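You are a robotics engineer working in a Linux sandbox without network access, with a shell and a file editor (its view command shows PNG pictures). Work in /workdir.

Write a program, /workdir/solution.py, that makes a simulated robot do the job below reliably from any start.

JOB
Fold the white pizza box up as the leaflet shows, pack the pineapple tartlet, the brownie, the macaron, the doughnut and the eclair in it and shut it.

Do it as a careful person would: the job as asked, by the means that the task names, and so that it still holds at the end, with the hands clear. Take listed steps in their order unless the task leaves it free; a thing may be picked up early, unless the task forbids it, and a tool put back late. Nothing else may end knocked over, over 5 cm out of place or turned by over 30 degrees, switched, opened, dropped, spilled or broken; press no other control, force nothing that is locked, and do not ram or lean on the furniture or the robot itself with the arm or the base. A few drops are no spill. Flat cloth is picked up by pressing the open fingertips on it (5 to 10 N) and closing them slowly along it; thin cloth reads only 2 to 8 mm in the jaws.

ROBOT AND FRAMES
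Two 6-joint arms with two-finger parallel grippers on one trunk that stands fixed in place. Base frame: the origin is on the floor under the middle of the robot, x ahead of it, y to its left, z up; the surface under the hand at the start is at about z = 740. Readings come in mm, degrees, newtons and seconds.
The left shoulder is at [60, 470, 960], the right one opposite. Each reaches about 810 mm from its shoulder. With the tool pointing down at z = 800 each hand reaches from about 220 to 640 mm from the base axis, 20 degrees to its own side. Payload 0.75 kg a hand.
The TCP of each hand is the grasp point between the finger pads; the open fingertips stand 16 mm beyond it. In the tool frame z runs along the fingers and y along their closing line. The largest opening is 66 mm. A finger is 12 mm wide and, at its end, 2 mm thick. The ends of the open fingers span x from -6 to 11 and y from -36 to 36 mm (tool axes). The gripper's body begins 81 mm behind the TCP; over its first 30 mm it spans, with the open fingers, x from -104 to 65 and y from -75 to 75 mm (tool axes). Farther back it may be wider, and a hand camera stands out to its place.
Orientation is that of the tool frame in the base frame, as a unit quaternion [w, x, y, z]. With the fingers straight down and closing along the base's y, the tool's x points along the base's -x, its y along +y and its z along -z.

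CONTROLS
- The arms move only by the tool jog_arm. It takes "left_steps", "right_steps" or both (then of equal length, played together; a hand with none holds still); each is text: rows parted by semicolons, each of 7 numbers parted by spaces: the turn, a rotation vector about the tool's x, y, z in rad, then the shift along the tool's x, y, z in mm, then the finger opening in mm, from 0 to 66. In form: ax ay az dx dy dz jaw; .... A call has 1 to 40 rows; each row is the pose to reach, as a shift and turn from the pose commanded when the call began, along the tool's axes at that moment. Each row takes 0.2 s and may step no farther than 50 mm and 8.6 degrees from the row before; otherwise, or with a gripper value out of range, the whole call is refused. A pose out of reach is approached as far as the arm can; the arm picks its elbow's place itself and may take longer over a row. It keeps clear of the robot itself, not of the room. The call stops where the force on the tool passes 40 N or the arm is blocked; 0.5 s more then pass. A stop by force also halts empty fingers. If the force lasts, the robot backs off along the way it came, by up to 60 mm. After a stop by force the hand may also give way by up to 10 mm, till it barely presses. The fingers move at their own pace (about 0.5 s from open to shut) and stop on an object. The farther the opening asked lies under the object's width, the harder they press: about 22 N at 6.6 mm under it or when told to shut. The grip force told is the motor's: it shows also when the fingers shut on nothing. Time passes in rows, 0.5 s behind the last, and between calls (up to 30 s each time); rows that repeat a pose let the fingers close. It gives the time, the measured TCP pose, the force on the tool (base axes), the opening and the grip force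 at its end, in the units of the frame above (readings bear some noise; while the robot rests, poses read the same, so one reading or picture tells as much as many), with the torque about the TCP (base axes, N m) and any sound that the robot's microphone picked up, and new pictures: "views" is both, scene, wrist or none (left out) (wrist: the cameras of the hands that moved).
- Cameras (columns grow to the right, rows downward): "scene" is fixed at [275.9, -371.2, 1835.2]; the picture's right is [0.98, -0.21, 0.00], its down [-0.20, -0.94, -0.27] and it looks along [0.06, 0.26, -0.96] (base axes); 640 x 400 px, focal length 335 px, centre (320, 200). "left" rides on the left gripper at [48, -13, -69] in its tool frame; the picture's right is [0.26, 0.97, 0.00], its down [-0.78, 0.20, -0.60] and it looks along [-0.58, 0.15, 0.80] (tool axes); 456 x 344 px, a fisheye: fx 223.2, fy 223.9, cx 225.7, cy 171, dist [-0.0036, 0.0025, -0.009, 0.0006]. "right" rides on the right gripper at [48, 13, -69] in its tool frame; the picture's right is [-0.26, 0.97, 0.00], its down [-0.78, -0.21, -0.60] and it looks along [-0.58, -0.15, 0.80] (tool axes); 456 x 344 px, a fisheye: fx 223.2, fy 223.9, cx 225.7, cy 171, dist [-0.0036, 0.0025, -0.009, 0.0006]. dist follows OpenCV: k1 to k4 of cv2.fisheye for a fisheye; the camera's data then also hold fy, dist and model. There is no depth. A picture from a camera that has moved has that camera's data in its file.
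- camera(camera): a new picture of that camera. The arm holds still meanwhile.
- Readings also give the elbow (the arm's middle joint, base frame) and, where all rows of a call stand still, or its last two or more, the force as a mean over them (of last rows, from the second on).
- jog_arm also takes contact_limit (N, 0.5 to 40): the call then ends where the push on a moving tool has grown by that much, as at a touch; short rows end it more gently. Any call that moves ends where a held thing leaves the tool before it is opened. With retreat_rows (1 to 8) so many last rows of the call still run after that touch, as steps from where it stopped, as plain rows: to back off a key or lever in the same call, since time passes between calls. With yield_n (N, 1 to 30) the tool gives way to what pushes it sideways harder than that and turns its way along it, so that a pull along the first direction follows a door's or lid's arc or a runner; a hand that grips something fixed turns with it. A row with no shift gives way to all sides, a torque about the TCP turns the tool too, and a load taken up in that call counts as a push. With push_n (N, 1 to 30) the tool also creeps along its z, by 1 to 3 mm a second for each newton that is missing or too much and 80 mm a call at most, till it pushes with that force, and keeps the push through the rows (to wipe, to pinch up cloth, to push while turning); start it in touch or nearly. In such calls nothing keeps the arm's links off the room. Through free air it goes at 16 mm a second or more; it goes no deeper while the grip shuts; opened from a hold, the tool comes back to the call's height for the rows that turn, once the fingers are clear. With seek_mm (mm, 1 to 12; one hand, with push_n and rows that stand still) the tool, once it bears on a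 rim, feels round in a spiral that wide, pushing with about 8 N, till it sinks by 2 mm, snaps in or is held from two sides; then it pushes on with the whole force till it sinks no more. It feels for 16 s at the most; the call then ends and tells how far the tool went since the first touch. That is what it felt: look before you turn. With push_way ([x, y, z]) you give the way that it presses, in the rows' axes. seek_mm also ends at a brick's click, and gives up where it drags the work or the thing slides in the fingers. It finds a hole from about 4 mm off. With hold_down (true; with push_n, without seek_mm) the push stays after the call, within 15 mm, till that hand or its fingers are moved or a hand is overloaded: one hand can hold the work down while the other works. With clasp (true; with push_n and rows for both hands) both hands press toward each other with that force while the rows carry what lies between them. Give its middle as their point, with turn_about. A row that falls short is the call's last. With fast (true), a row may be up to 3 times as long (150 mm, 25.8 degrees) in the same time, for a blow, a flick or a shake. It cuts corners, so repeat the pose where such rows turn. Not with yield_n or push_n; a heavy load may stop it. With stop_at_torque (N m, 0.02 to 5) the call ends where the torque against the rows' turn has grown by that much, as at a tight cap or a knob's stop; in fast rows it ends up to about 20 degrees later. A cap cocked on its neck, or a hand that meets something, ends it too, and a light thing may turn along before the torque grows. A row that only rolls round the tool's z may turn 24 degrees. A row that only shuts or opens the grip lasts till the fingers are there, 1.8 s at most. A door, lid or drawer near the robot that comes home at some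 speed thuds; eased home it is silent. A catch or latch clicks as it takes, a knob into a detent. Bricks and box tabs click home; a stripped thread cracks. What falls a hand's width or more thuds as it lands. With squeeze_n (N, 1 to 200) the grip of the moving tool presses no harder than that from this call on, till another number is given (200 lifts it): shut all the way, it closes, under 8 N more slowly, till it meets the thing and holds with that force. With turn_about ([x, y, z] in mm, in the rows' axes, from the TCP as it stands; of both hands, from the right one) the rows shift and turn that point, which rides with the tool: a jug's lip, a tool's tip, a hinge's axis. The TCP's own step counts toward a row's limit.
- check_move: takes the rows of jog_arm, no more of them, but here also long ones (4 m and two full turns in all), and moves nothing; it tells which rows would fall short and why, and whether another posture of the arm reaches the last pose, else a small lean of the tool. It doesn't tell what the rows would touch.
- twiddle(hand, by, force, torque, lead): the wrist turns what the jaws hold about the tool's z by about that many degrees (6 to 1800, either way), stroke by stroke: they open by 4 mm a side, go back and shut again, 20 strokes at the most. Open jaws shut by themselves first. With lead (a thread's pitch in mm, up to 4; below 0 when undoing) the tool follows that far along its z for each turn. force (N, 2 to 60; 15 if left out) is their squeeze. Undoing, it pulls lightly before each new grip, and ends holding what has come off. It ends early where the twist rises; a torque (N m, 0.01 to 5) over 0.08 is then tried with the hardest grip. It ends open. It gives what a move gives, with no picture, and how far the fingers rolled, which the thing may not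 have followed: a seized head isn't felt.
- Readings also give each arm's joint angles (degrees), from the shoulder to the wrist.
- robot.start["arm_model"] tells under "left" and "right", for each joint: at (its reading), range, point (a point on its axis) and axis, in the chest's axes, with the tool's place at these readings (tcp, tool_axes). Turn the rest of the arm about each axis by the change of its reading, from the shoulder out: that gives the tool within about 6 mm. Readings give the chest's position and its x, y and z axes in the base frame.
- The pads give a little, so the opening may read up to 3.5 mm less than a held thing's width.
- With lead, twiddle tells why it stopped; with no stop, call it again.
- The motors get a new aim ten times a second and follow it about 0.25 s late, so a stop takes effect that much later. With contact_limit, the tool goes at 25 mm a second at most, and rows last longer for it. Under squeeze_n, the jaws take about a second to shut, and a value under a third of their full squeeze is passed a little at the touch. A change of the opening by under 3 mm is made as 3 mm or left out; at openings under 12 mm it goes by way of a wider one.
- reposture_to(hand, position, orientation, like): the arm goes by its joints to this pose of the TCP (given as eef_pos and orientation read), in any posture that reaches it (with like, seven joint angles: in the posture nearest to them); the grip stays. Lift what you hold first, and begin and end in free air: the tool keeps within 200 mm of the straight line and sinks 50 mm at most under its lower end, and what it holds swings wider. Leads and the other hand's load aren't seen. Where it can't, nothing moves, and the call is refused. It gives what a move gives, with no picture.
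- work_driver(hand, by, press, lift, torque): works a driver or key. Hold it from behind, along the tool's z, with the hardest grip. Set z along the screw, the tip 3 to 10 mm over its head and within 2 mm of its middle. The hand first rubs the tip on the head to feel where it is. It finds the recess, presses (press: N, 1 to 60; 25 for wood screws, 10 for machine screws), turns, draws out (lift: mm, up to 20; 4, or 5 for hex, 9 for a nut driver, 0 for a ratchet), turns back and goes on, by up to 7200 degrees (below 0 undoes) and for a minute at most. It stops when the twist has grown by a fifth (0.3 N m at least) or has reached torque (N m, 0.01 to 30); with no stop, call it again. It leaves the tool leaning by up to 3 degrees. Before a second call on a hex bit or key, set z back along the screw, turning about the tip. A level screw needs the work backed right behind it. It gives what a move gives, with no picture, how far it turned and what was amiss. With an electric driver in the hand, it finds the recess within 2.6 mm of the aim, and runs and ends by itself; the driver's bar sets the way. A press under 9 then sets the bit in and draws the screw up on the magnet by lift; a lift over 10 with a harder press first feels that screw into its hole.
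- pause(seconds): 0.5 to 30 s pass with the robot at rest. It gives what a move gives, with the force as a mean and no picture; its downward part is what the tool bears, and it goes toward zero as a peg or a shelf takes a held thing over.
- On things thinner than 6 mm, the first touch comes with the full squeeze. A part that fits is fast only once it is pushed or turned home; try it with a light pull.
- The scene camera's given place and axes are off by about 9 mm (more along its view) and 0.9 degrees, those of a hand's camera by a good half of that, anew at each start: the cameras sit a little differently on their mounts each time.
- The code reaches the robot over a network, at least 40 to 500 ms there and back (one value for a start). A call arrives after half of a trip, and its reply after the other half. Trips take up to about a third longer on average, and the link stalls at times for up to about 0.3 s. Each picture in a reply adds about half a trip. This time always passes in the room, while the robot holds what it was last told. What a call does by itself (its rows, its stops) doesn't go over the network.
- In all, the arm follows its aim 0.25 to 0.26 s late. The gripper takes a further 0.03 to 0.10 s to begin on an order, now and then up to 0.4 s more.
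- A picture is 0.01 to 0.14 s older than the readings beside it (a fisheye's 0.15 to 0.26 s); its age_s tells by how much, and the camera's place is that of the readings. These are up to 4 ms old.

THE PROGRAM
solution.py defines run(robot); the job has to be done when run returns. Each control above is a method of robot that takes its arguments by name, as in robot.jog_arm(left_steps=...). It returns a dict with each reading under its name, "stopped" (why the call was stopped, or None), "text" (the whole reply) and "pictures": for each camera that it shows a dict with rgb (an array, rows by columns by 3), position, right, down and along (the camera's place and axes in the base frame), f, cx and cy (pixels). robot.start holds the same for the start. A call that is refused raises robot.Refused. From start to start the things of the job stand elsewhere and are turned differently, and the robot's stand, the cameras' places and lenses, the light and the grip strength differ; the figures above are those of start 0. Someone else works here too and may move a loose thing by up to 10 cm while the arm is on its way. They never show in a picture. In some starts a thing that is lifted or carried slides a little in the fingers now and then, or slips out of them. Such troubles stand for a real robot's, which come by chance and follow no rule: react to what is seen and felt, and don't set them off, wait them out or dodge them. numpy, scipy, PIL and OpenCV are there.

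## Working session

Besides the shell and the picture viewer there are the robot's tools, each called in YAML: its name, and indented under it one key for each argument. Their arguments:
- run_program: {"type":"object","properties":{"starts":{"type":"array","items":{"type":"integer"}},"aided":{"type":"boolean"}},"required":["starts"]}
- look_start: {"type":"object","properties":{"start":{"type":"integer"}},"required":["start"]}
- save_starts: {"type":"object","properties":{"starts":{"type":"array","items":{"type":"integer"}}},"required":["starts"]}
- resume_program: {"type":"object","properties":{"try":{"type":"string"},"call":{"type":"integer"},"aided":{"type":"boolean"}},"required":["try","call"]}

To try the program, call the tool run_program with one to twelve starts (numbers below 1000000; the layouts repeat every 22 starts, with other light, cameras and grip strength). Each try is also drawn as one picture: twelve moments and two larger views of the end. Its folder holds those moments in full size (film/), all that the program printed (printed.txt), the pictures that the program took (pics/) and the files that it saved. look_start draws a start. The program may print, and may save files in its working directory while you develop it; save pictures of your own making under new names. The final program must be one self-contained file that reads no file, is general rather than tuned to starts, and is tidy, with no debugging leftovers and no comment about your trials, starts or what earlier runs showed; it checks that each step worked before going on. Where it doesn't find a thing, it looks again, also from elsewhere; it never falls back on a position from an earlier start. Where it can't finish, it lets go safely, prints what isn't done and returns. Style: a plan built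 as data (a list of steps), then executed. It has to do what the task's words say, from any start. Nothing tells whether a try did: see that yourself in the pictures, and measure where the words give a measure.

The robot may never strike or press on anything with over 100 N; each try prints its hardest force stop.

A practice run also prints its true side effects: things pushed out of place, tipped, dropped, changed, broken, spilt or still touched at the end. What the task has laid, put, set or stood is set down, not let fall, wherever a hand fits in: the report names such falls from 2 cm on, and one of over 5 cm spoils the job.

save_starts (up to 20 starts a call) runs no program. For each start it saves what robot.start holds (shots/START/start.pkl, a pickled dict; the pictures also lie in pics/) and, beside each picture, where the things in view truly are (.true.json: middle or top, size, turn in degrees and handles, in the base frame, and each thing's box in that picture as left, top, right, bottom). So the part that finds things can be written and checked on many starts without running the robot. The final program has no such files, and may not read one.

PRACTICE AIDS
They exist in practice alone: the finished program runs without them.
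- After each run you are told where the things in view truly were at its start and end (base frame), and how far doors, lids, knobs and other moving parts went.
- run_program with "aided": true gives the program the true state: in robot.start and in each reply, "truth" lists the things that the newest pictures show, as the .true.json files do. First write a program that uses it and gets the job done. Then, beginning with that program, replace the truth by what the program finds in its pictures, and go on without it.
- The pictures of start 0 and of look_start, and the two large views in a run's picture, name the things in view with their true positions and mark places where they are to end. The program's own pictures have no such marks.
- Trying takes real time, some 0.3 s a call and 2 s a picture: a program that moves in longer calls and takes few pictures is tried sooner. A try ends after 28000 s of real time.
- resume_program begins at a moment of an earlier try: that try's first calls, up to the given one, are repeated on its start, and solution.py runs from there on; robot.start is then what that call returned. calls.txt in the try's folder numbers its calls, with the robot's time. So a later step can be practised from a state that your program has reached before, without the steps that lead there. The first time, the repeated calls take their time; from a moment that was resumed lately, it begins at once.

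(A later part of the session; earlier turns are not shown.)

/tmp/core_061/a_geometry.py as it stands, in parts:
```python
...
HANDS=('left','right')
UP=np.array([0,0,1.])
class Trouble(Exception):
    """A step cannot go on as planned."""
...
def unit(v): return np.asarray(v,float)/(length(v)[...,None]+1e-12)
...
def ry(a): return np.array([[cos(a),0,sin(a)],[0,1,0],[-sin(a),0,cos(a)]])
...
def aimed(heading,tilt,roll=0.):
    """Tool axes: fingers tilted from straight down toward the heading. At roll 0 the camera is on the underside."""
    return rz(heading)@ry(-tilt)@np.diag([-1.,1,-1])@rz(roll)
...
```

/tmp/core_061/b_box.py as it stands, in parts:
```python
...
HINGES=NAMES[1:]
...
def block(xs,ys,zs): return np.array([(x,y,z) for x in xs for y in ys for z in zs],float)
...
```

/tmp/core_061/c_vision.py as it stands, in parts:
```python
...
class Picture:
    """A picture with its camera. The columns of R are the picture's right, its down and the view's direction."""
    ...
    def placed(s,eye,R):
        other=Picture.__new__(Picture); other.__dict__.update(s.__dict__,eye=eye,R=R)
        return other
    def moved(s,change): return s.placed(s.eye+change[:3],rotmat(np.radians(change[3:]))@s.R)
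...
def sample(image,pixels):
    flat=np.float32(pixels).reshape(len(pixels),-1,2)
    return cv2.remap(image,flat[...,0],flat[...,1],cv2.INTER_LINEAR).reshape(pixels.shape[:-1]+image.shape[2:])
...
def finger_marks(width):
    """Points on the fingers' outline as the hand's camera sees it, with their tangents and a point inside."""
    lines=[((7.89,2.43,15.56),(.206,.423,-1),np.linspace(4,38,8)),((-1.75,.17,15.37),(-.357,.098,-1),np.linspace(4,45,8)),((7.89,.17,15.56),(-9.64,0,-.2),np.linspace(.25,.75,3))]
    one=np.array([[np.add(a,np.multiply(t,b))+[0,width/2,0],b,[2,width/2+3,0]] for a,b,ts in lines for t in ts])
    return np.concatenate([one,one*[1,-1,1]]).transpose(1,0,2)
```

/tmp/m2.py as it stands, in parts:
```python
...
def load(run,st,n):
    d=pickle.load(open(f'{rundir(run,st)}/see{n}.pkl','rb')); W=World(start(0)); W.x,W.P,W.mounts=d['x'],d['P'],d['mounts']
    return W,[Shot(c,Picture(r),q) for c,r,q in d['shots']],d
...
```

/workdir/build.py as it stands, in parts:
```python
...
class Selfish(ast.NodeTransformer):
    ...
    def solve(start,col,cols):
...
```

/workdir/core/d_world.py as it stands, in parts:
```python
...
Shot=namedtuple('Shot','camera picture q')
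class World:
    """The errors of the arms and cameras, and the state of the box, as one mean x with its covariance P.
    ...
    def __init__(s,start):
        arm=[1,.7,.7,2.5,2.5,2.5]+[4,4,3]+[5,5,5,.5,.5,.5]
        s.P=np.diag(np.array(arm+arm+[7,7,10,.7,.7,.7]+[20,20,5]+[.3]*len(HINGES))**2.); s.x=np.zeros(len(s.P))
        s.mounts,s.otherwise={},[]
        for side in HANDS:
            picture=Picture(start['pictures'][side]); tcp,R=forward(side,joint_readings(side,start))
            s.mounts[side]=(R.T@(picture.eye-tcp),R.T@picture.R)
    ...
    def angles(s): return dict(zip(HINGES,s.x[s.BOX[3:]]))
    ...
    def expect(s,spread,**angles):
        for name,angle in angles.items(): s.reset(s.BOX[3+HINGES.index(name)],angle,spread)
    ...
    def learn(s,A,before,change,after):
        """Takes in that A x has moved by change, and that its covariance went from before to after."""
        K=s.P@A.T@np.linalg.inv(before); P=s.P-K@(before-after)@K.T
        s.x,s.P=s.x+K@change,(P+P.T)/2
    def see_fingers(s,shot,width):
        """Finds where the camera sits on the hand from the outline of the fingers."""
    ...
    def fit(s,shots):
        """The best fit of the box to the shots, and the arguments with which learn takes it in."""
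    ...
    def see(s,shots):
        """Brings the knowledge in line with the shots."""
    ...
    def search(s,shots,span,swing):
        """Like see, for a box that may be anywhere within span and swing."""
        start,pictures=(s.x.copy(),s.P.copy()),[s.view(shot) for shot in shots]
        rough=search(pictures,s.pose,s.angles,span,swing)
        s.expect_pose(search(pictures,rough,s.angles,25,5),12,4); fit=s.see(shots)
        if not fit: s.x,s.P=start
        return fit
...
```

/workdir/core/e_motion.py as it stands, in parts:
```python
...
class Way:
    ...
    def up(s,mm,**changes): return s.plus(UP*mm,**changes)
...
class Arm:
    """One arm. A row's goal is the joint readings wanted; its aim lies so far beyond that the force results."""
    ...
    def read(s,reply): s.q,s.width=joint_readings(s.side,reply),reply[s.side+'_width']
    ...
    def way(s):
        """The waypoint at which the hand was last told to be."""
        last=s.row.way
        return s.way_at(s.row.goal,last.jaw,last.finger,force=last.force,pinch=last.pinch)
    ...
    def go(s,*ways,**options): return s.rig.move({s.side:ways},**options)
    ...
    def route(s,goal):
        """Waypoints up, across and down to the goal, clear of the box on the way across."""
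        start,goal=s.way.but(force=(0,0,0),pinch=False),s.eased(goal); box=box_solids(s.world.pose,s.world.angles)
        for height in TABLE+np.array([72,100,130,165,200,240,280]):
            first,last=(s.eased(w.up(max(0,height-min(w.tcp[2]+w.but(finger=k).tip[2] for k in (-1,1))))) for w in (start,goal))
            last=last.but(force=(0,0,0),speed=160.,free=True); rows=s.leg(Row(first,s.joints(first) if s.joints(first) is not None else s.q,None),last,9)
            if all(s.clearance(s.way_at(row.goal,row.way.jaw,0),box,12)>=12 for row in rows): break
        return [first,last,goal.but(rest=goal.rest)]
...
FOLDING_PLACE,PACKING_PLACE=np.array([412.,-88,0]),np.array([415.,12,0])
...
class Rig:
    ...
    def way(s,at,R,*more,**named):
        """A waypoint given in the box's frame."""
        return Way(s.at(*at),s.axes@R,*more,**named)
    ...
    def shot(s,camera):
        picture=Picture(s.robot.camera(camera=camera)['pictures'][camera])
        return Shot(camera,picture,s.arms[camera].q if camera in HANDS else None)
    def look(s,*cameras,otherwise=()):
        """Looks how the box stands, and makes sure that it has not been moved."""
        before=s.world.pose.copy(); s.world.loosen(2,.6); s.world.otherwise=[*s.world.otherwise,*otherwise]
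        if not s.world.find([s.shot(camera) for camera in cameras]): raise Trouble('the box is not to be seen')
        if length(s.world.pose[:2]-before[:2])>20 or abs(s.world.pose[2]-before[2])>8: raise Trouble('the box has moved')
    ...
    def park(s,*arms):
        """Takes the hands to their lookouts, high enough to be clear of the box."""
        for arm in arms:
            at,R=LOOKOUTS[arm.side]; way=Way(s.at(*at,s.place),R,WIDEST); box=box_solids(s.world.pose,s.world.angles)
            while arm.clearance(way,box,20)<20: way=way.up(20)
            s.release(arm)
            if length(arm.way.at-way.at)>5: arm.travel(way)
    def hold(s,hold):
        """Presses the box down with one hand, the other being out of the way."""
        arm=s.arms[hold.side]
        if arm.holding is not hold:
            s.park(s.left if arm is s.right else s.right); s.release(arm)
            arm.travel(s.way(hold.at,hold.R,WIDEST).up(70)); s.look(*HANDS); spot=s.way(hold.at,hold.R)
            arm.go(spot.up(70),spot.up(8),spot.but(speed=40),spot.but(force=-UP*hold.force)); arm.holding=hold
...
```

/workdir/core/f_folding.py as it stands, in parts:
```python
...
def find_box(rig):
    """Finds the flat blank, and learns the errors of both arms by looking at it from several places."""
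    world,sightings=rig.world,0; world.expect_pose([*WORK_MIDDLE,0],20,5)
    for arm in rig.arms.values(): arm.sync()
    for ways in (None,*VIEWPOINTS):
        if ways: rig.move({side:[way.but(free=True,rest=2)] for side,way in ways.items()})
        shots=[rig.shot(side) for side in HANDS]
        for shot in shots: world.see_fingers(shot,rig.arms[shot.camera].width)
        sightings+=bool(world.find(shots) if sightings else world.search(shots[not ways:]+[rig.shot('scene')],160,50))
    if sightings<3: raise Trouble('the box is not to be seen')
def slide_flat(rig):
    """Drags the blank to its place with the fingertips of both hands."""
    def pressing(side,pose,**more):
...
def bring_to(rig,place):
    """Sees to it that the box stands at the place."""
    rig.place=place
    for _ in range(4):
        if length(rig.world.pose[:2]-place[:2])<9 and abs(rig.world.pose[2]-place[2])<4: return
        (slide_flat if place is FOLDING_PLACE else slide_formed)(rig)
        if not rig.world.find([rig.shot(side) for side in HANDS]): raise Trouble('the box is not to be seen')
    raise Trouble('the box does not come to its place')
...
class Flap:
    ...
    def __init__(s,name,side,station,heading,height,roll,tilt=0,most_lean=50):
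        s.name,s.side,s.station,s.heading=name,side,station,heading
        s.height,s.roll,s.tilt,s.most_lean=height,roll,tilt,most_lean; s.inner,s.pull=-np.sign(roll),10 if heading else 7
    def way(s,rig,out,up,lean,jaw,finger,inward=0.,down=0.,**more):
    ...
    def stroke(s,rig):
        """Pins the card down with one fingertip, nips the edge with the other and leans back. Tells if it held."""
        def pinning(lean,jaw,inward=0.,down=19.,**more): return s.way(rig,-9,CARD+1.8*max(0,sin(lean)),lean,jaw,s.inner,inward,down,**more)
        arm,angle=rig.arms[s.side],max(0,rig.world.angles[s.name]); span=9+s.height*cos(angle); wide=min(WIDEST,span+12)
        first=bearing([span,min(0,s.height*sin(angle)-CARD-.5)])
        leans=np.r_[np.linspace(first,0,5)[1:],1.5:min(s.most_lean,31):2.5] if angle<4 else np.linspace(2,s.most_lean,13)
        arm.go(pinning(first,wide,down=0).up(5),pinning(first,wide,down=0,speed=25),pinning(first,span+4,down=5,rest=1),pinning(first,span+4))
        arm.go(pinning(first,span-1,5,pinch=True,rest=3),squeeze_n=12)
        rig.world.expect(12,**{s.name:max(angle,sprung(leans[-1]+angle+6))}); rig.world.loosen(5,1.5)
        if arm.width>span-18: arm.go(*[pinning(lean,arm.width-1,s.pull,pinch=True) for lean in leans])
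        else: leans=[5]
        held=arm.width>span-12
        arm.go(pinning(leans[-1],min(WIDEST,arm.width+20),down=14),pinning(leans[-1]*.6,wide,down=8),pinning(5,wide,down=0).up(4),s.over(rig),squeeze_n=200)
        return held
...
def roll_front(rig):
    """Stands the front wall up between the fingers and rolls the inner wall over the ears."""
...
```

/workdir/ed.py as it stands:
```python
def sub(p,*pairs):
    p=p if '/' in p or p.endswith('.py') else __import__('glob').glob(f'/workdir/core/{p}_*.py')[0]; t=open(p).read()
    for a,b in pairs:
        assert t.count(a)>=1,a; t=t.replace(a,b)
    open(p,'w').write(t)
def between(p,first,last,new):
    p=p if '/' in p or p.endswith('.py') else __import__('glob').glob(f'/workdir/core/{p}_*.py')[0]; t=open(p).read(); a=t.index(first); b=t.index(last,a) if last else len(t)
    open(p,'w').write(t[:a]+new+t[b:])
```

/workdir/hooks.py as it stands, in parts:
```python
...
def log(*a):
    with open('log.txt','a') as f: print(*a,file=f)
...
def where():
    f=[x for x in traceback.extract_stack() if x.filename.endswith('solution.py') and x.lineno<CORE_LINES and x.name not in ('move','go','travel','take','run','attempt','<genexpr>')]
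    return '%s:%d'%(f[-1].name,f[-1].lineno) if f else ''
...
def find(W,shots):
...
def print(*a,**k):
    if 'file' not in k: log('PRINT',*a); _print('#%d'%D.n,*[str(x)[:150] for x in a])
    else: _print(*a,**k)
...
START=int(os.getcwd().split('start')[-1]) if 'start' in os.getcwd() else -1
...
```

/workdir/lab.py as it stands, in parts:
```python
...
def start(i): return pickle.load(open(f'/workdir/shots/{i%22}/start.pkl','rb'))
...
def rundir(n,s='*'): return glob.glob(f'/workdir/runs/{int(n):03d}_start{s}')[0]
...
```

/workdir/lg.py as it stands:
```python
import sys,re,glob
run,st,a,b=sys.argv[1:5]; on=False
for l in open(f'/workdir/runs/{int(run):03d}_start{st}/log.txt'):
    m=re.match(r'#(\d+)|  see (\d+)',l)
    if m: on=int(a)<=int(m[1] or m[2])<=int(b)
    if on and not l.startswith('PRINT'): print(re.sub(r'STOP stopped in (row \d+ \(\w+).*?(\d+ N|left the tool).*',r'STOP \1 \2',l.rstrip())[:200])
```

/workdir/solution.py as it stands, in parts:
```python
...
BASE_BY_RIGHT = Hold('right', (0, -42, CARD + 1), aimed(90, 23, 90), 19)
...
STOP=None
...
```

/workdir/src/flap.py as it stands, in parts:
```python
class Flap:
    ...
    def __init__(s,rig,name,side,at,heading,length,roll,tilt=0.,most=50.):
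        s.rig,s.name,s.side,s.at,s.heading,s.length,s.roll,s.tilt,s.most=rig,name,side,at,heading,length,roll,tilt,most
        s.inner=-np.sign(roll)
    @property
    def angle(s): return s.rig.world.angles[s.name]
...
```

```bash
cd /workdir; cp -r core /tmp/core_062; cat > /tmp/e1.py <<'E'
from ed import *
between('d','    def see_fingers','        if found.mean()>.5','''    def see_fingers(s,shot,width):
        """Finds where the camera sits on the hand from the outline of the fingers."""
        def outline(mount):
            project=picture.moved(mount).project; pixels=project(points)
            normal=unit((project(points+.1*tangents)-pixels)[:,::-1]*[1,-1])
            return pixels,normal*np.sign(((pixels-project(inside))*normal).sum(1))[:,None]
        picture=shot.picture.placed(*s.mounts[shot.camera]); grey=np.float32(picture.rgb).mean(2); dark=.45*np.percentile(grey,90)
        index=s.PARTS[shot.camera][9:]; before=s.P[np.ix_(index,index)]; information=np.linalg.inv(before)
        points,tangents,inside=finger_marks(width); shifts=block(*[np.arange(-21,22,1.5)]*3)
        pixels,normal=picture.project(points-shifts[:,None]),outline(np.zeros(6))[1]
        within,without=sample(grey,pixels-3*normal),sample(grey,pixels+3*normal)
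        mount=np.r_[shifts[(np.tanh((without-within)/30)*(within<dark)).sum(1).argmax()],0,0,0]
        for reach in (6,4,2):
            pixels,normal=outline(mount)
            across=np.arange(-reach-4,reach+4.01,.25); profile=sample(grey,pixels[:,None]+normal[:,None]*across[:,None])
            rise=ndimage.gaussian_filter1d(profile,3,axis=1,order=1)[:,16:-16]*(profile[:,4:-28]<dark)
            offset,change=across[16:-16][rise.argmax(1)],np.zeros(6)
            J=np.array([((outline(mount+.02*e)[0]-pixels)*normal).sum(1)/.02 for e in np.eye(6)]).T
            for sigma in np.geomspace(reach,max(reach/5,.5),5):
                found=(rise.max(1)>2)/(1+((offset-J@change)/sigma)**2)**2; weight=found/max(sigma,1.)**2
                H=J.T@(J*weight[:,None])+information
                change=np.linalg.solve(H,J.T@(weight*offset)-information@(mount-s.x[index]))
            mount=mount+change
        if found.mean()>.6: s.learn(np.eye(len(s.x))[index],before,mount-s.x[index],np.linalg.inv(H))
        return found.mean()''')
E
cat ed.py; python /tmp/e1.py 2>&1 || PYTHONPATH=/workdir python /tmp/e1.py; sed -n '/def see_fingers/,/def fit/p' core/d_world.py | tail -8
cat > /tmp/m3.py <<'E'
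exec(open('/workdir/lab.py').read())
for d in sorted(glob.glob('/workdir/runs/06[12]_start*')):
    st=int(d.split('start')[1]); fs=sorted(glob.glob(d+'/see*.pkl'),key=lambda f:int(f.split('see')[-1][:-4])); fs=[f for f in fs[:5] if 'find_box' in pickle.load(open(f,'rb'))['where']][-3:]
    S=start(st)
    for k,side in enumerate(HANDS):
        shots=[(Shot(side,Picture(S['pictures'][side]),None),66)]
        for f,w in zip(fs,(66,40,66)):
            D=pickle.load(open(f,'rb')); c,r,q=D['shots'][k]; shots.append((Shot(c,Picture(r),q),w))
        out=[]; I=World.PARTS[side][9:]; J=World(S)
        for sh,w in shots:
            W=World(S); f=W.see_fingers(sh,w); J.see_fingers(sh,w); out.append(f'{f:.2f} {W.x[I][:3]}')
        print(d[-10:],side[0],*out,'joint',J.x[I][:3],'was',D['x'][I][:3])
E
time python /tmp/m3.py
```

```text
def sub(p,*pairs):
    p=p if '/' in p or p.endswith('.py') else __import__('glob').glob(f'/workdir/core/{p}_*.py')[0]; t=open(p).read()
    for a,b in pairs:
        assert t.count(a)>=1,a; t=t.replace(a,b)
    open(p,'w').write(t)
def between(p,first,last,new):
    p=p if '/' in p or p.endswith('.py') else __import__('glob').glob(f'/workdir/core/{p}_*.py')[0]; t=open(p).read(); a=t.index(first); b=t.index(last,a) if last else len(t)
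    open(p,'w').write(t[:a]+new+t[b:])
            for sigma in np.geomspace(reach,max(reach/5,.5),5):
                found=(rise.max(1)>2)/(1+((offset-J@change)/sigma)**2)**2; weight=found/max(sigma,1.)**2
                H=J.T@(J*weight[:,None])+information
                change=np.linalg.solve(H,J.T@(weight*offset)-information@(mount-s.x[index]))
            mount=mount+change
        if found.mean()>.6: s.learn(np.eye(len(s.x))[index],before,mount-s.x[index],np.linalg.inv(H))
        return found.mean()        if found.mean()>.5: s.learn(np.eye(len(s.x))[index],before,mount-s.x[index],np.linalg.inv(H))
    def fit(s,shots):Traceback (most recent call last):
  File "/tmp/m3.py", line 1, in <module>
    exec(open('/workdir/lab.py').read())
    ~~~~^^^^^^^^^^^^^^^^^^^^^^^^^^^^^^^^
  File "<string>", line 5, in <module>
  File "/workdir/core/d_world.py", line 72
    return found.mean()        if found.mean()>.5: s.learn(np.eye(len(s.x))[index],before,mount-s.x[index],np.linalg.inv(H))
                                                 ^
SyntaxError: invalid syntax

real	0m0.520s
user	0m0.468s
sys	0m0.048s
```

```bash
cd /workdir; python - <<'E'
from ed import *
sub('d',("        return found.mean()        if found.mean()>.5: s.learn(np.eye(len(s.x))[index],before,mount-s.x[index],np.linalg.inv(H))","        return found.mean()"))
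E
time python /tmp/m3.py
```

```text
061_start0 l 0.89 [ 6.8  4.6 -5.4] 0.85 [ 6.7  4.5 -5.3] 0.85 [ 6.9  4.4 -5.6] 0.85 [ 7.5  4.5 -6.8] joint [ 6.8  4.4 -5.4] was [ 6.8  4.2 -5.3]
061_start0 r 0.79 [-10.7   3.7   6.9] 0.80 [-10.7   3.7   6.8] 0.69 [-9.5  4.2  3.4] 0.78 [-10.1   4.    5.3] joint [-10.7   3.8   7. ] was [-10.6   3.8   7.1]
61_start19 l 0.76 [-3.7  8.3  2.1] 0.83 [-3.7  8.3  2.2] 0.86 [-3.6  8.2  1.9] 0.85 [-3.5  8.4  1.8] joint [-3.6  8.2  2.1] was [-3.6  8.   2.2]
61_start19 r 0.87 [ 4.6  5.4 -5. ] 0.86 [ 4.5  5.4 -5. ] 0.79 [ 6.   5.7 -7.7] 0.85 [ 4.7  5.4 -5.4] joint [ 4.5  5.4 -5.2] was [ 4.5  5.4 -5.2]
061_start8 l 0.87 [ 3.2 -1.6 -1.6] 0.82 [ 3.2 -1.6 -1.5] 0.87 [ 3.2 -1.7 -1.9] 0.81 [ 3.8 -1.8 -2.8] joint [ 3.2 -1.4 -1.7] was [ 3.1 -1.2 -1.8]
061_start8 r 0.80 [-2.6 -1.8 -1.9] 0.84 [-2.6 -1.8 -2. ] 0.82 [-2.5 -1.8 -2.3] 0.83 [-2.6 -1.8 -2. ] joint [-2.6 -2.1 -2.1] was [-2.6 -2.3 -2.2]
061_start9 l 0.69 [-7.8 -4.7  1.6] 0.78 [-7.7 -4.7  1.7] 0.71 [-6.7 -5.2 -1.2] 0.77 [-7.8 -4.7  1.7] joint [-7.6 -4.8  1.8] was [-7.4 -4.7  2. ]
061_start9 r 0.88 [  5.3   4.5 -12.4] 0.91 [  5.3   4.5 -12.5] 0.77 [  6.5   4.9 -15. ] 0.85 [  5.4   4.5 -12.5] joint [  5.4   4.6 -12.5] was [  5.7   4.3 -12.2]
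062_start1 l 0.76 [-5.7  1.1 -0.9] 0.81 [-5.8  1.2 -0.8] 0.81 [-5.7  1.1 -1.2] 0.82 [-5.2  1.  -2.4] joint [-5.7  1.  -0.8] was [-5.6  0.9 -0.7]
062_start1 r 0.83 [  9.8   7.6 -19.4] 0.87 [  9.8   7.5 -19.3] 0.35 [0. 0. 0.] 0.86 [  9.8   7.5 -19.3] joint [  9.8   7.8 -19.5] was [  8.2   4.1 -14.3]
62_start10 l 0.86 [ 4.8 -0.2 -6.3] 0.83 [ 4.8 -0.3 -6.2] 0.80 [ 4.8 -0.2 -6.5] 0.85 [ 4.8 -0.3 -6.2] joint [ 4.7 -0.6 -6.2] was [ 4.8 -0.6 -6.3]
62_start10 r 0.88 [-0.   4.1  1.3] 0.87 [0.  4.1 1.2] 0.74 [-1.6  3.5  4.9] 0.82 [ 1.6  4.6 -2.2] joint [-0.1  4.3  1.3] was [-0.2  4.6  1.2]
62_start11 l 0.85 [ 0.9 -2.7 -8.9] 0.86 [ 0.9 -2.8 -8.7] 0.82 [  2.   -3.2 -11.7] 0.89 [ 0.9 -2.8 -8.7] joint [ 1.1 -2.7 -8.8] was [ 1.2 -2.6 -8.8]
62_start11 r 0.89 [ 5.4 -4.1 -1.3] 0.89 [ 5.4 -4.1 -1.4] 0.91 [ 5.6 -4.  -1.6] 0.91 [ 5.7 -4.1 -1.7] joint [ 5.4 -4.2 -1.5] was [ 5.3 -4.1 -1.5]
62_start12 l 0.78 [ 4.   0.3 -7.4] 0.82 [ 4.   0.3 -7.4] 0.80 [ 4.2  0.3 -7.8] 0.79 [ 4.8  0.2 -9. ] joint [ 4.1 -0.  -7.3] was [ 4.2 -0.2 -7.2]
62_start12 r 0.89 [ 1.3  1.4 -5.5] 0.91 [ 1.3  1.4 -5.5] 0.88 [ 1.4  1.4 -6. ] 0.87 [ 1.6  1.4 -6.3] joint [ 1.4  1.5 -5.7] was [ 1.3  1.2 -5.8]
62_start13 l 0.82 [ 1.7 -0.5 -1.9] 0.90 [ 1.7 -0.5 -1.8] 0.80 [ 2.9 -0.7 -4.6] 0.76 [ 3.3 -0.8 -5.3] joint [ 1.7 -0.6 -1.8] was [ 1.7 -1.  -1.8]
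62_start13 r 0.90 [ 0.2 -0.1 -2.7] 0.92 [ 0.3 -0.2 -2.8] 0.90 [ 0.3 -0.1 -2.9] 0.94 [ 0.3 -0.2 -2.8] joint [ 0.3  0.1 -2.7] was [ 0.3  0.  -2.9]
62_start14 l 0.85 [ 2.1  0.7 -7.9] 0.88 [ 2.1  0.7 -7.7] 0.78 [  3.3   0.3 -10.7] 0.86 [ 3.   0.6 -9.5] joint [ 2.1  0.6 -7.8] was [ 2.2  0.2 -7.8]
62_start14 r 0.73 [ 6.9  6.9 -9.5] 0.74 [ 6.8  6.9 -9.6] 0.70 [ 6.8  6.9 -9.6] 0.70 [  7.6   7.2 -11. ] joint [  6.8   6.4 -10. ] was [  6.6   5.8 -10.5]
062_start2 l 0.79 [-5.5  3.7  0.4] 0.89 [-5.5  3.7  0.5] 0.76 [-4.5  3.4 -2.2] 0.81 [-4.9  3.6 -1. ] joint [-5.6  3.7  0.4] was [-5.5  3.9  0.4]
062_start2 r 0.79 [-5.6  0.2  0.5] 0.81 [-5.6  0.2  0.4] 0.70 [-7.2 -0.3  4.1] 0.69 [-4.2  0.8 -3.1] joint [-5.5  0.2  0.5] was [-5.4  0.2  0.6]
062_start3 l 0.80 [ 9.6  2.6 -9.6] 0.86 [ 9.6  2.5 -9.3] 0.86 [ 11.    2.3 -12.1] 0.84 [ 10.4   2.4 -10.9] joint [ 9.6  2.4 -9.5] was [ 9.9  2.3 -9.2]
062_start3 r 0.75 [-1.6  3.5 -1. ] 0.77 [-1.6  3.5 -1.3] 0.74 [-0.3  4.  -4. ] 0.68 [-0.2  4.  -4.3] joint [-1.4  3.6 -0.9] was [-1.   3.8 -0.5]
062_start4 l 0.80 [-6.2  2.6 -2.7] 0.84 [-6.1  2.6 -2.6] 0.82 [-6.2  2.5 -2.8] 0.81 [-5.7  2.4 -4.2] joint [-6.2  2.4 -2.7] was [-6.3  2.4 -2.7]
062_start4 r 0.77 [-0.8  2.9 -1.4] 0.78 [-0.7  2.8 -1.5] 0.80 [-0.7  2.7 -1.9] 0.77 [-0.5  2.9 -2. ] joint [-0.6  2.5 -1.7] was [-0.7  2.5 -1.7]
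062_start5 l 0.84 [  0.6 -10.2   5. ] 0.85 [  0.6 -10.2   4.9] 0.80 [  0.7 -10.2   4.8] 0.83 [  1.3 -10.5   3.5] joint [  0.7 -10.2   5. ] was [  0.8 -10.    4.9]
062_start5 r 0.90 [-2.7 -0.7  4.7] 0.90 [-2.7 -0.7  4.6] 0.83 [-1.5 -0.3  1.9] 0.85 [-2.1 -0.5  3.3] joint [-2.7 -0.7  4.7] was [-2.8 -0.4  4.6]
062_start6 l 0.79 [-6.  -0.3  2. ] 0.75 [-6.  -0.2  2. ] 0.79 [-7.   0.1  4.3] 0.78 [-6.  -0.2  2. ] joint [-5.9 -0.4  2.2] was [-5.8 -0.5  2.1]
062_start6 r 0.93 [-0.8 10.1 -2.7] 0.92 [-0.7 10.  -2.8] 0.84 [-1.9  9.4 -0.2] 0.87 [-0.  10.5 -4.4] joint [-0.8 10.1 -2.8] was [-1.  10.2 -3.1]
062_start7 l 0.82 [1.6 0.4 1.8] 0.88 [1.6 0.3 1.9] 0.84 [1.7 0.3 1.5] 0.89 [1.6 0.4 1.9] joint [1.6 0.3 1.9] was [1.7 0.3 2. ]
062_start7 r 0.86 [ 7.8  1.5 -8.4] 0.88 [ 7.9  1.5 -8.4] 0.83 [  9.2   2.1 -11.3] 0.84 [ 7.9  1.5 -8.5] joint [ 8.   1.5 -8.4] was [ 8.1  1.3 -8.5]
real	0m54.485s
user	0m50.160s
sys	0m5.321s
```

```bash
cd /workdir; python - <<'E'
from ed import *
sub('d',("shifts=block(*[np.arange(-21,22,1.5)]*3)","aside=np.arange(-21,22,1.5); shifts=block(aside,aside,np.arange(-39,40,3))@picture.R.T"),
 ("        return found.mean()\n","        return found.mean()>.6\n"),
 ('"""Finds where the camera sits on the hand from the outline of the fingers."""','"""Finds where the camera sits on the hand from the outline of the fingers, and tells if it has."""'),
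 ("[5,5,5,.5,.5,.5]","[7,6,9,.5,.5,.5]"),("[7,7,10,.7,.7,.7]","[8,8,14,.7,.7,.7]"))
sub('f',("    world,sightings=rig.world,0; world.expect_pose","    world,sightings,mounted=rig.world,0,set(); world.expect_pose"),
 ("        for shot in shots: world.see_fingers(shot,rig.arms[shot.camera].width)\n","        mounted|={shot.camera for shot in shots if world.see_fingers(shot,rig.arms[shot.camera].width)}\n"),
 ("    if sightings<3: raise Trouble('the box is not to be seen')\n","    if sightings<3: raise Trouble('the box is not to be seen')\n    if len(mounted)<2: raise Trouble('the fingers are not to be seen')\n"))
import pickle,glob,re,numpy as np
np.set_printoptions(precision=1,suppress=True,linewidth=200)
for d in sorted(glob.glob('runs/062_start*')):
    fs=sorted(glob.glob(d+'/st*.pkl'),key=lambda p:int(re.search(r'st(\d+)\.pkl',p)[1])); s=pickle.load(open(fs[-1],'rb')); print(d[-7:],s['x'][30:36],np.sqrt(np.diag(s['P']))[30:33])
E
sed -i 's/\*out,/*(out if st in (1,14) else []),/' /tmp/m3.py; sed -i "s/06\[12\]_start\*/062_start[15]*/" /tmp/m3.py; python /tmp/m3.py; sed -n 30,40p core/a_geometry.py
```

```text
_start1 [ 0.1  1.5  9.8  0.4 -0.1  0.8] [5.4 5.2 2.4]
start10 [-3.2  2.1 -1.7 -0.3 -0.1 -0.2] [6.3 6.  9.2]
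start11 [ 5.6  4.6  6.6 -0.6 -0.6  0.2] [4.  5.8 2.4]
start12 [ 0.1  2.7  1.7  0.  -0.1  0.5] [6.  5.7 2.4]
start13 [  5.1   5.9 -15.9   0.    0.1   0.1] [5.4 5.5 2.7]
start14 [-2.5  3.2 10.  -0.7 -0.4 -0.1] [5.3 5.4 3. ]
_start2 [-5.7 -1.9  5.2 -0.9  0.3  0.9] [5.5 5.5 2.9]
_start3 [-2.8  1.4 -5.3 -0.2  0.1  0.9] [4.8 2.9 4.4]
_start4 [-0.4 -2.2 -3.1 -1.   0.4  0.4] [6.3 6.5 4.2]
_start5 [ 7.5  3.3 -5.2 -0.2  0.4  0. ] [5.1 5.  1.8]
_start6 [ -1.3   1.5 -16.7   0.1   0.2   0.3] [4.8 4.6 2.5]
_start7 [  4.9  -1.3 -13.6  -0.6   0.1  -0.7] [5.1 5.4 3.4]
062_start1 l 1.00 [-5.8  1.1 -0.9] 1.00 [-5.8  1.2 -0.8] 1.00 [-5.7  1.2 -1.2] 1.00 [-5.2  0.9 -2.5] joint [-5.7  0.9 -0.8] was [-5.6  0.9 -0.7]
062_start1 r 1.00 [  9.8   7.5 -19.5] 1.00 [  9.8   7.4 -19.5] 1.00 [  9.8   7.5 -19.7] 1.00 [  9.9   7.4 -19.5] joint [  9.8   7.7 -19.6] was [  8.2   4.1 -14.3]
62_start10 l joint [ 4.7 -0.6 -6.2] was [ 4.8 -0.6 -6.3]
62_start10 r joint [-0.1  4.3  1.3] was [-0.2  4.6  1.2]
62_start11 l joint [ 1.1 -2.7 -8.9] was [ 1.2 -2.6 -8.8]
62_start11 r joint [ 5.4 -4.2 -1.6] was [ 5.3 -4.1 -1.5]
62_start12 l joint [ 4.1 -0.  -7.4] was [ 4.2 -0.2 -7.2]
62_start12 r joint [ 1.4  1.5 -5.7] was [ 1.3  1.2 -5.8]
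62_start13 l joint [ 1.7 -0.6 -1.8] was [ 1.7 -1.  -1.8]
62_start13 r joint [ 0.3  0.  -2.8] was [ 0.3  0.  -2.9]
62_start14 l 1.00 [ 2.1  0.8 -7.9] 1.00 [ 2.1  0.7 -7.8] 1.00 [  3.3   0.3 -10.8] 1.00 [ 3.   0.6 -9.6] joint [ 2.1  0.6 -7.8] was [ 2.2  0.2 -7.8]
62_start14 r 1.00 [ 6.8  7.  -9.7] 1.00 [ 6.8  6.9 -9.7] 1.00 [ 6.9  6.9 -9.8] 1.00 [  7.6   7.2 -11.2] joint [  6.7   6.4 -10.1] was [  6.6   5.8 -10.5]
062_start5 l joint [  0.6 -10.2   5. ] was [  0.8 -10.    4.9]
062_start5 r joint [-2.7 -0.7  4.7] was [-2.8 -0.4  4.6]
def rotvec(R): return Rotation.from_matrix(R).as_rotvec()
def rotmat(radians): return Rotation.from_rotvec(radians).as_matrix()
def turn_between(A,B): return np.degrees(length(rotvec(A.T@B)))
def aimed(heading,tilt,roll=0.):
    """Tool axes: fingers tilted from straight down toward the heading. At roll 0 the camera is on the underside."""
    return rz(heading)@ry(-tilt)@np.diag([-1.,1,-1])@rz(roll)
'## The arms as mechanisms'
FLANGE=np.array([[0,0,1.],[0,1,0],[-1,0,0]])
UPPER_ARM,FOREARM,WRIST_TO_TCP,ELBOW_CRANK=305.94,300.,199.8,11.31
JOINT_RANGES=np.array([[-173,173],[-102,68],[27,176],[-173,173],[12,124],[-173,173.]])
JOINT_STIFFNESS=np.array([2.7,4.6,4.6,1.8,6.,1.])
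```

```bash
cd /workdir; python - <<'E'
from ed import *
sub('f',("s.inner,s.pull=-np.sign(roll),10 if heading else 7","s.inner=-np.sign(roll)\n        s.pull,s.down=(8,18) if heading else (5,23)"),
 ("inward=0.,down=19.,**more): return s.way(rig,-9","inward=0.,down=s.down,**more): return s.way(rig,-9"),
 ("pinning(first,span+4))\n","pinning(first,span+4,down=18))\n"),
 ("pinning(first,span-1,5,pinch=True,rest=3),squeeze_n=12)","pinning(first,span-1,4,pinch=True,rest=3),squeeze_n=9)"))
E
for s in 5 6 13 3; do grep -E "== STEP fold up the far" runs/062_start$s/log.txt | head -1; done; python lg.py 62 5 14 40 | cut -c1-120 | tail -12; python build.py dev resume=062_start5:14 stop=near
```

```text
== STEP fold up the far side wall at call 14
== STEP fold up the far side wall at call 14
== STEP fold up the far side wall at call 14
== STEP fold up the far side wall at call 14
  see 27 l+r 175 0.85 m137 [412.3 -90.6  -7.6] err [ 2.3 -2.6  0.4] 0.1s
#28 t46 slide_flat:1141 |l 0,138,4 off 0,3,1 w14/14 F 2,-1,13 |r -1,-200,3 off -1,0,0 w14/14 F 4,2,16 P410,-89,-8
#29 t50 slide_flat:1144 |l -3,135,4 off -3,0,1 w14/14 F 12,-10,0 |r 0,-202,2 off 0,-2,0 w14/14 F -12,-4,9 P408,-88,-2
#30 t53 slide_flat:1145 |l -3,136,76 off 0,1,0 w66/66 F -1,1,-7 |r 0,-201,75 off 0,0,1 w66/66 F 0,-1,-7
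  see 32 l+r 197 0.84 m160 [411.  -90.   -1.3] err [ 3.  -2.   0.7] 0.1s
#33 t57 park:1067 |r 8,-278,136 off 0,0,1 w66/66 F 11,3,-4
#34 t61 hold:1075 |l 1,84,76 off 1,0,2 w66/66 F 3,-5,4
  see 36 l+r 267 0.84 m217 [410.8 -89.9  -1.3] err [ 2.8 -1.9  0.7] 0.1s
#37 t66 hold:1078 |l -1,86,2 off -1,2,-2 w0/0 F 7,-9,18
#38 t71 approach:1226 |r 93,-59,30 off -1,1,2 w66/66 F 2,2,5
  see 39 r 56 0.83 m50 [411.4 -88.8  -1.4] err [ 3.4 -0.8  0.6] 0.0s
#40 t75 stroke:1241 |r 93,-60,3 off 0,0,0 w65/64 F 14,7,22
1959 lines; long: [1565, 1673, 1796]
```

resume_program:
  try: "062_start5"
  call: 14
  aided: true

```text
start 5: the program ran to its end; ended at 127 s after 43 calls; force stops 0; side effects: sweets box is still touched; picture: runs/063_start5/film.png
truly, at the start (base frame, mm): white pizza box middle [423.0, -127.0, 741.0], turned 156.0 degrees; pineapple tartlet middle [267.0, 257.0, 756.0], turned -90.0 degrees; white pizza box inside top [422.0, -129.0, 743.0], turned 156.0 degrees; brownie middle [267.0, 359.0, 755.0], turned -78.0 degrees; macaron middle [348.0, 251.0, 756.0], turned -90.0 degrees; doughnut middle [427.0, 259.0, 754.0], turned -90.0 degrees; eclair middle [390.0, 357.0, 755.0], turned -82.0 degrees; white pizza box right front ear middle [361.0, 46.0, 741.0], turned to -0.0 degrees (shut 90.0, open 0.0); white pizza box right side middle [307.0, -75.0, 741.0], turned to 0.0 degrees (shut 90.0, open 0.0); white pizza box front wall middle [477.0, -6.0, 741.0], turned to -0.0 degrees (shut 90.0, open 0.0); white pizza box wall top middle [489.0, 20.0, 741.0], turned to -0.0 degrees (shut 90.0, open 0.0); baking tray middle [345.0, 307.0, 746.0], turned -90.0 degrees; white pizza box right back ear middle [253.0, -195.0, 741.0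], turned to 0.0 degrees (shut 90.0, open 0.0); white pizza box inner wall middle [501.0, 46.0, 741.0], turned to 0.0 degrees (shut 90.0, open 0.0); white pizza box back wall middle [369.0, -248.0, 741.0], turned to -0.0 degrees (shut 90.0, open 0.0); white pizza box left front ear middle [593.0, -58.0, 741.0], turned to -0.0 degrees (shut 90.0, open 0.0)
truly, at the end (base frame, mm): white pizza box middle [403.0, -87.0, 741.0], turned 177.0 degrees; pineapple tartlet middle [267.0, 257.0, 756.0], turned -90.0 degrees; white pizza box inside top [403.0, -89.0, 743.0], turned 177.0 degrees; brownie middle [267.0, 359.0, 755.0], turned -78.0 degrees; doughnut middle [427.0, 259.0, 754.0], turned -90.0 degrees; eclair middle [390.0, 357.0, 755.0], turned -82.0 degrees; white pizza box front wall middle [411.0, 45.0, 742.0], turned to 0.0 degrees (shut 90.0, open 0.0); white pizza box wall top middle [413.0, 73.0, 742.0], turned to 0.3 degrees (shut 90.0, open 0.0); white pizza box left side middle [508.0, -93.0, 767.0], turned to 83.0 degrees (shut 90.0, open 0.0); white pizza box inner wall middle [414.0, 102.0, 742.0], turned to -0.0 degrees (shut 90.0, open 0.0); white pizza box left back ear middle [519.0, -220.0, 765.0], turned to -39.4 degrees (shut 90.0, open 0.0); white pizza box left front ear middle [534.0, 30.0, 764.0], turned to -41.6 degrees (shut 90.0, open 0.0); white pizza box right front ear middle [284.0, 52.0, 742.0], turned to 0.0 degrees (shut 90.0, open 0.0); white pizza box right side middle [276.0, -80.0, 742.0], turned to 0.1 degrees (shut 90.0, open 0.0); white pizza box back wall middle [396.0, -219.0, 741.0], turned to 0.0 degrees (shut 90.0, open 0.0); white pizza box left lid wing middle [505.0, -357.0, 742.0], turned to 0.1 degrees (shut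 90.0, open 0.0)
truly, parts that move: white pizza box right front ear turns from 90 (shut) to 0 (open) degrees: -0 at the start, -0 to -0 on the way, 0 at the end; white pizza box right side turns from 90 (shut) to 0 (open) degrees: 0 at the start, 0 to 0.1 on the way, 0.1 at the end; white pizza box front wall turns from 90 (shut) to 0 (open) degrees: -0 at the start, -0.1 to -0 on the way, 0 at the end; white pizza box wall top turns from 90 (shut) to 0 (open) degrees: -0 at the start, -0 to 0.4 on the way, 0.3 at the end; white pizza box right back ear turns from 90 (shut) to 0 (open) degrees: 0 at the start, 0 to 0 on the way, 0 at the end; white pizza box inner wall turns from 90 (shut) to 0 (open) degrees: 0 at the start, 0 to 0 on the way, -0 at the end; white pizza box back wall turns from 90 (shut) to 0 (open) degrees: -0 at the start, -0 to 0.2 on the way, 0 at the end; white pizza box left front ear turns from 90 (shut) to 0 (open) degrees: -0 at the start, -77.5 to -0 on the way, -41.6 at the end
end t126 cpu3 2 steps
```

```bash
cd /workdir; cat > sk.sh <<'E'
#!/bin/bash
# sk.sh RUN START PATTERN : compact log lines
grep -E "$3" runs/$(printf %03d $1)_start$2/log.txt | grep -v PRINT | sed -E 's/ t[0-9]+ [a-z_]+:[0-9]*([0-9]{2})/ \1/; s/STOP stopped in (row [0-9]+ \(\w+).*([0-9]{2} N|left the tool).*/STOP \1 \2/' | cut -c1-${4:-140}
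E
chmod +x sk.sh; ./sk.sh 63 5 "stroke|push_over|fold_wall"
```

```text
#40 51 |r 94,-59,3 off 2,1,1 w65/64 F -3,-2,19
#41 53 |r 94,-60,3 off 2,0,0 w62/59 F 13,4,26
#42 57 |r 92,-62,4 off -1,-2,1 w54/61 F 10,3,8 P406,-87,-2 sideF=35
#43 61 |r 94,-60,29 off 1,0,2 w66/66 F -17,-9,1 sideF=13
#45 51 |r 92,-61,3 off -1,-1,0 w63/63 F 13,7,23
#46 53 |r 91,-61,3 off -1,-1,0 w59/58 F 8,1,28
#47 57 |r 90,-61,4 off -3,-1,0 w50/58 F 10,5,20 P405,-87,-3 sideF=70
#48 61 |r 93,-60,42 off 0,0,1 w66/66 F -18,-10,2 P404,-87,-3 sideF=32
#50 91 |r 81,-64,37 off 7,-4,8 w46/45 F 11,1,-1 P401,-88,-4 sideF=116
#51 08 |r 77,-63,26 off -5,-3,-9 w45/45 F -6,-8,6 sideF=130
#52 08 |r 72,-63,21 off -2,-3,-8 w46/45 F 14,4,14 sideF=144 frontEarF=-20 backEarF=-20
#53 08 |r 69,-63,17 off -1,-3,-7 w46/45 F 14,5,16 P401,-88,-5 sideF=154 frontEarF=-54 backEarF=-54
#54 08 |r 67,-63,13 off 0,-3,-5 w46/45 F 16,6,22 sideF=161 frontEarF=-78 backEarF=-78
#55 15 |r 96,-60,80 off 0,0,2 w66/66 F -1,0,-7 P403,-87,-3 sideF=83 frontEarF=-42 backEarF=-39
```

```bash
cd /workdir; python - <<'E'
from ed import *
between('f','def tuck_front',"'## The lid'",'''TUCKED,SPRUNG_OUT=dict(front=90,top=83,inner=96),dict(front=51,top=55,inner=55)
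def tuck_front(rig):
    """Rolls the inner wall down, and rocks it between the fingers: up to ease its tabs over the base, down to push them home."""
    def outer(v,z,jaw,tilt,**more): return rig.way((0,v,z),ry(-12)@aimed(-90,tilt,-90),jaw,1,**more)
    arm,world=rig.left,rig.world; bring_to(rig,FOLDING_PLACE); rig.hold(BASE_BY_RIGHT)
    if world.angles['top']+world.angles['inner']<140: roll_front(rig)
    else: arm.go(*arm.route(outer(114,60,44,3)))
    world.expect(4,**SPRUNG_OUT); world.otherwise=[TUCKED,dict(front=55,top=35,inner=35)]
    arm.go(outer(111,23,40,3,speed=40),outer(111,12,44,4,force=-2*UP,speed=40,rest=1))
    arm.go(*[outer(109,12,jaw,tilt,force=-2*UP,rest=1) for jaw,tilt in ((32,4),(22,0),(17,-5))])
    for _ in range(6):
        home=rig.clicks>=2
        arm.go(*[outer(108.5,12,10,tilt,pinch=True,rest=2) for tilt in (-6,7,-6)],outer(110,12,20,-6,rest=1))
        if home: break
    if rig.clicks: world.expect(2,**TUCKED); world.otherwise=[SPRUNG_OUT]
    clear=outer(118,17,30,0); arm.go(clear,clear.up(55)); rig.park(arm); rig.look(*HANDS)
    if rig.clicks<2: raise Trouble('the tabs have not clicked home')
    world.expect(1,**{name:91 for name in HINGES if name.startswith(('side','frontEar'))})
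''')
E
cat > /tmp/m4.py <<'E'
exec(open('/workdir/lab.py').read())
def load(run,st,n):
    d=pickle.load(open(f'{rundir(run,st)}/see{n}.pkl','rb')); W=World(start(0)); W.x,W.P,W.mounts=d['x'],d['P'],d['mounts']
    return W,[Shot(c,Picture(r),q) for c,r,q in d['shots']],d
for st,n in ((2,147),(2,155),(6,173),(6,181),(14,146),(14,154),(1,186),(3,147),(4,151)):
    out=[]
    for first,other in ((TUCKED,SPRUNG_OUT),(SPRUNG_OUT,TUCKED)):
        W,shots,d=load(62,st,n); W.expect(3,**first); W.otherwise=[other]; fit=W.find(shots); T={**d['known'],**d['truth']}
        out.append((round(fit.merit),[round(W.angles[k]) for k in TUCKED]))
    m=[]
    for first in (TUCKED,SPRUNG_OUT):
        W,shots,d=load(62,st,n); W.expect(3,**first); m.append(round(W.see(shots).merit))
    print(st,n,len(shots),out,m,[round(T[k]) for k in TUCKED])
E
python /tmp/m4.py; python build.py dev resume=062_start2:134 stop=near
```

```text
2 147 1 [(79, [53, 55, 54]), (79, [52, 54, 54])] [75, 79] [51, 55, 54]
2 155 3 [(335, [52, 54, 53]), (337, [52, 54, 54])] [303, 337] [51, 55, 54]
6 173 1 [(83, [52, 55, 55]), (83, [51, 55, 55])] [76, 83] [51, 54, 58]
6 181 3 [(331, [50, 55, 55]), (330, [51, 55, 55])] [316, 330] [51, 54, 58]
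14 146 1 [(73, [52, 55, 55]), (73, [52, 55, 55])] [66, 73] [51, 55, 55]
14 154 3 [(343, [50, 54, 53]), (342, [51, 54, 54])] [313, 342] [51, 54, 55]
1 186 1 [(84, [45, 67, 68]), (79, [90, 83, 96])] [79, 68] [90, 83, 96]
3 147 1 [(70, [90, 83, 96]), (70, [90, 83, 96])] [70, 63] [90, 81, 98]
4 151 1 [(73, [90, 83, 96]), (73, [90, 83, 96])] [73, 63] [90, 81, 98]
1966 lines; long: [1455, 1572, 1680, 1803]
```

```bash
cd /workdir; python - <<'E'
from ed import *
sub('f',("    if rig.clicks: world.expect(2,**TUCKED); world.otherwise=[SPRUNG_OUT]\n","    if rig.clicks>=2: world.expect(2,**TUCKED); world.otherwise=[]\n"),
('"""Rolls the inner wall down, and rocks it between the fingers: up to ease its tabs over the base, down to push them home."""','"""Rolls the inner wall down and rocks it in a pinch: up to ease its tabs over the base, down to push them home."""'))
E
python build.py dev resume=062_start2:134 stop=near
```

```text
1966 lines; long: [1572, 1680, 1803]
```

resume_program:
  try: "062_start2"
  call: 134
  aided: true

```text
start 2: the program ran to its end; ended at 398 s after 11 calls; force stops 0; side effects: sweets box is still touched; picture: runs/064_start2/film.png
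truly, at the start (base frame, mm): white pizza box middle [441.0, -81.0, 741.0], turned 174.0 degrees; pineapple tartlet middle [539.0, 340.0, 756.0], turned 68.0 degrees; white pizza box inside top [441.0, -83.0, 743.0], turned 174.0 degrees; brownie middle [500.0, 246.0, 755.0], turned 80.0 degrees; macaron middle [466.0, 376.0, 756.0], turned 68.0 degrees; doughnut middle [390.0, 399.0, 754.0], turned 68.0 degrees; eclair middle [387.0, 294.0, 755.0], turned 76.0 degrees; baking tray middle [448.0, 323.0, 746.0], turned 68.0 degrees; white pizza box right side middle [315.0, -69.0, 741.0], turned to 0.0 degrees (shut 90.0, open 0.0); white pizza box right front ear middle [328.0, 63.0, 741.0], turned to -0.0 degrees (shut 90.0, open 0.0); white pizza box front wall middle [454.0, 50.0, 741.0], turned to -0.0 degrees (shut 90.0, open 0.0); white pizza box right back ear middle [302.0, -200.0, 741.0], turned to 0.0 degrees (shut 90.0, open 0.0); white pizza box wall top middle [457.0, 79.0, 741.0], turned to -0.0 degrees (shut 90.0, open 0.0); white pizza box inner wall middle [460.0, 107.0, 741.0], turned to 0.0 degrees (shut 90.0, open 0.0); white pizza box back wall middle [428.0, -213.0, 741.0], turned to -0.0 degrees (shut 90.0, open 0.0); white pizza box left side middle [568.0, -94.0, 741.0], turned to 0.0 degrees (shut 90.0, open 0.0)
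truly, at the end (base frame, mm): white pizza box middle [410.0, -84.0, 741.0], turned -179.0 degrees; pineapple tartlet middle [539.0, 340.0, 756.0], turned 68.0 degrees; white pizza box inside top [410.0, -86.0, 743.0], turned -179.0 degrees; brownie middle [500.0, 246.0, 755.0], turned 80.0 degrees; macaron middle [466.0, 376.0, 756.0], turned 68.0 degrees; doughnut middle [390.0, 399.0, 754.0], turned 68.0 degrees; eclair middle [387.0, 294.0, 755.0], turned 76.0 degrees; white pizza box back wall middle [413.0, -216.0, 741.0], turned to 0.1 degrees (shut 90.0, open 0.0); white pizza box left back ear middle [484.0, -185.0, 766.0], turned to 91.7 degrees (shut 90.0, open 0.0); white pizza box right back ear middle [340.0, -187.0, 766.0], turned to 92.2 degrees (shut 90.0, open 0.0); white pizza box left side middle [511.0, -82.0, 767.0], turned to 91.4 degrees (shut 90.0, open 0.0); white pizza box right side middle [309.0, -86.0, 767.0], turned to 91.4 degrees (shut 90.0, open 0.0); white pizza box wall top middle [408.0, 19.0, 793.0], turned to 80.7 degrees (shut 90.0, open 0.0); white pizza box inner wall middle [408.0, 16.0, 769.0], turned to 98.4 degrees (shut 90.0, open 0.0); white pizza box front wall middle [408.0, 23.0, 767.0], turned to 89.5 degrees (shut 90.0, open 0.0); white pizza box lid middle [415.0, -343.0, 741.0], turned to -0.1 degrees (shut 90.0, open 0.0)
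truly, parts that move: white pizza box right side turns from 90 (shut) to 0 (open) degrees: 0 at the start, 0 to 158 on the way, 91.4 at the end; white pizza box right front ear turns from 90 (shut) to 0 (open) degrees: -0 at the start, -68.4 to 171.7 on the way, 89.6 at the end; white pizza box front wall turns from 90 (shut) to 0 (open) degrees: -0 at the start, -0.2 to 89.5 on the way, 89.5 at the end; white pizza box right back ear turns from 90 (shut) to 0 (open) degrees: 0 at the start, -68.3 to 170.8 on the way, 92.2 at the end; white pizza box wall top turns from 90 (shut) to 0 (open) degrees: -0 at the start, -0 to 97.7 on the way, 80.7 at the end; white pizza box inner wall turns from 90 (shut) to 0 (open) degrees: 0 at the start, 0 to 99.1 on the way, 98.4 at the end; white pizza box back wall turns from 90 (shut) to 0 (open) degrees: -0 at the start, -0 to 0.1 on the way, 0.1 at the end; white pizza box left side turns from 90 (shut) to 0 (open) degrees: 0 at the start, 0 to 160.2 on the way, 91.4 at the end
end t396 cpu1 11 steps
```

```bash
cd /workdir; ./sk.sh 64 2 "roll_front|tuck_front|see|=="
```

```text
== STEP roll the inner wall over until its tabs click at call 134
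#135 47 |l 1,175,63 off 1,1,-2 w52/52 F -7,5,4
#136 48 |l 2,79,31 off 2,3,0 w31/30 F -9,12,8 front=88 top=98 inner=41 frontEarN=90
#137 69 |l 1,112,14 off 1,1,2 w45/44 F 4,-6,6
#138 70 |l 0,108,17 off 0,-1,5 w23/17 F -8,14,5 inner=62
#139 73 |l -1,110,14 off -1,0,2 w22/20 F -8,12,5 P410,-84,1 top=85 inner=80
#140 73 |l -2,111,11 off -2,1,-1 w20/20 F -11,18,2 top=80 inner=99 heard: click, click
#141 73 |l -1,111,12 off -1,1,0 w20/20 F -11,19,3
#142 81 |l 1,118,75 off 1,0,3 w30/30 F -1,2,-6
  see 145 l+r 127 0.77 m85 [410.5 -84.    1. ] err [ 0.5  0.  -0. ] 0.1s
```

```bash
cd /workdir; cat > inject.py <<'E'
_go=Arm.go
def go(s,*ways,**k):
    if 'tuck_front' in where() and any(w.pinch for w in ways):
        for w in ways: _go(s,w,**k)
    else: _go(s,*ways,**k)
Arm.go=go
E
python build.py dev resume=062_start2:134 stop=near
```

```text
1966 lines; long: [1572, 1680, 1803]
```

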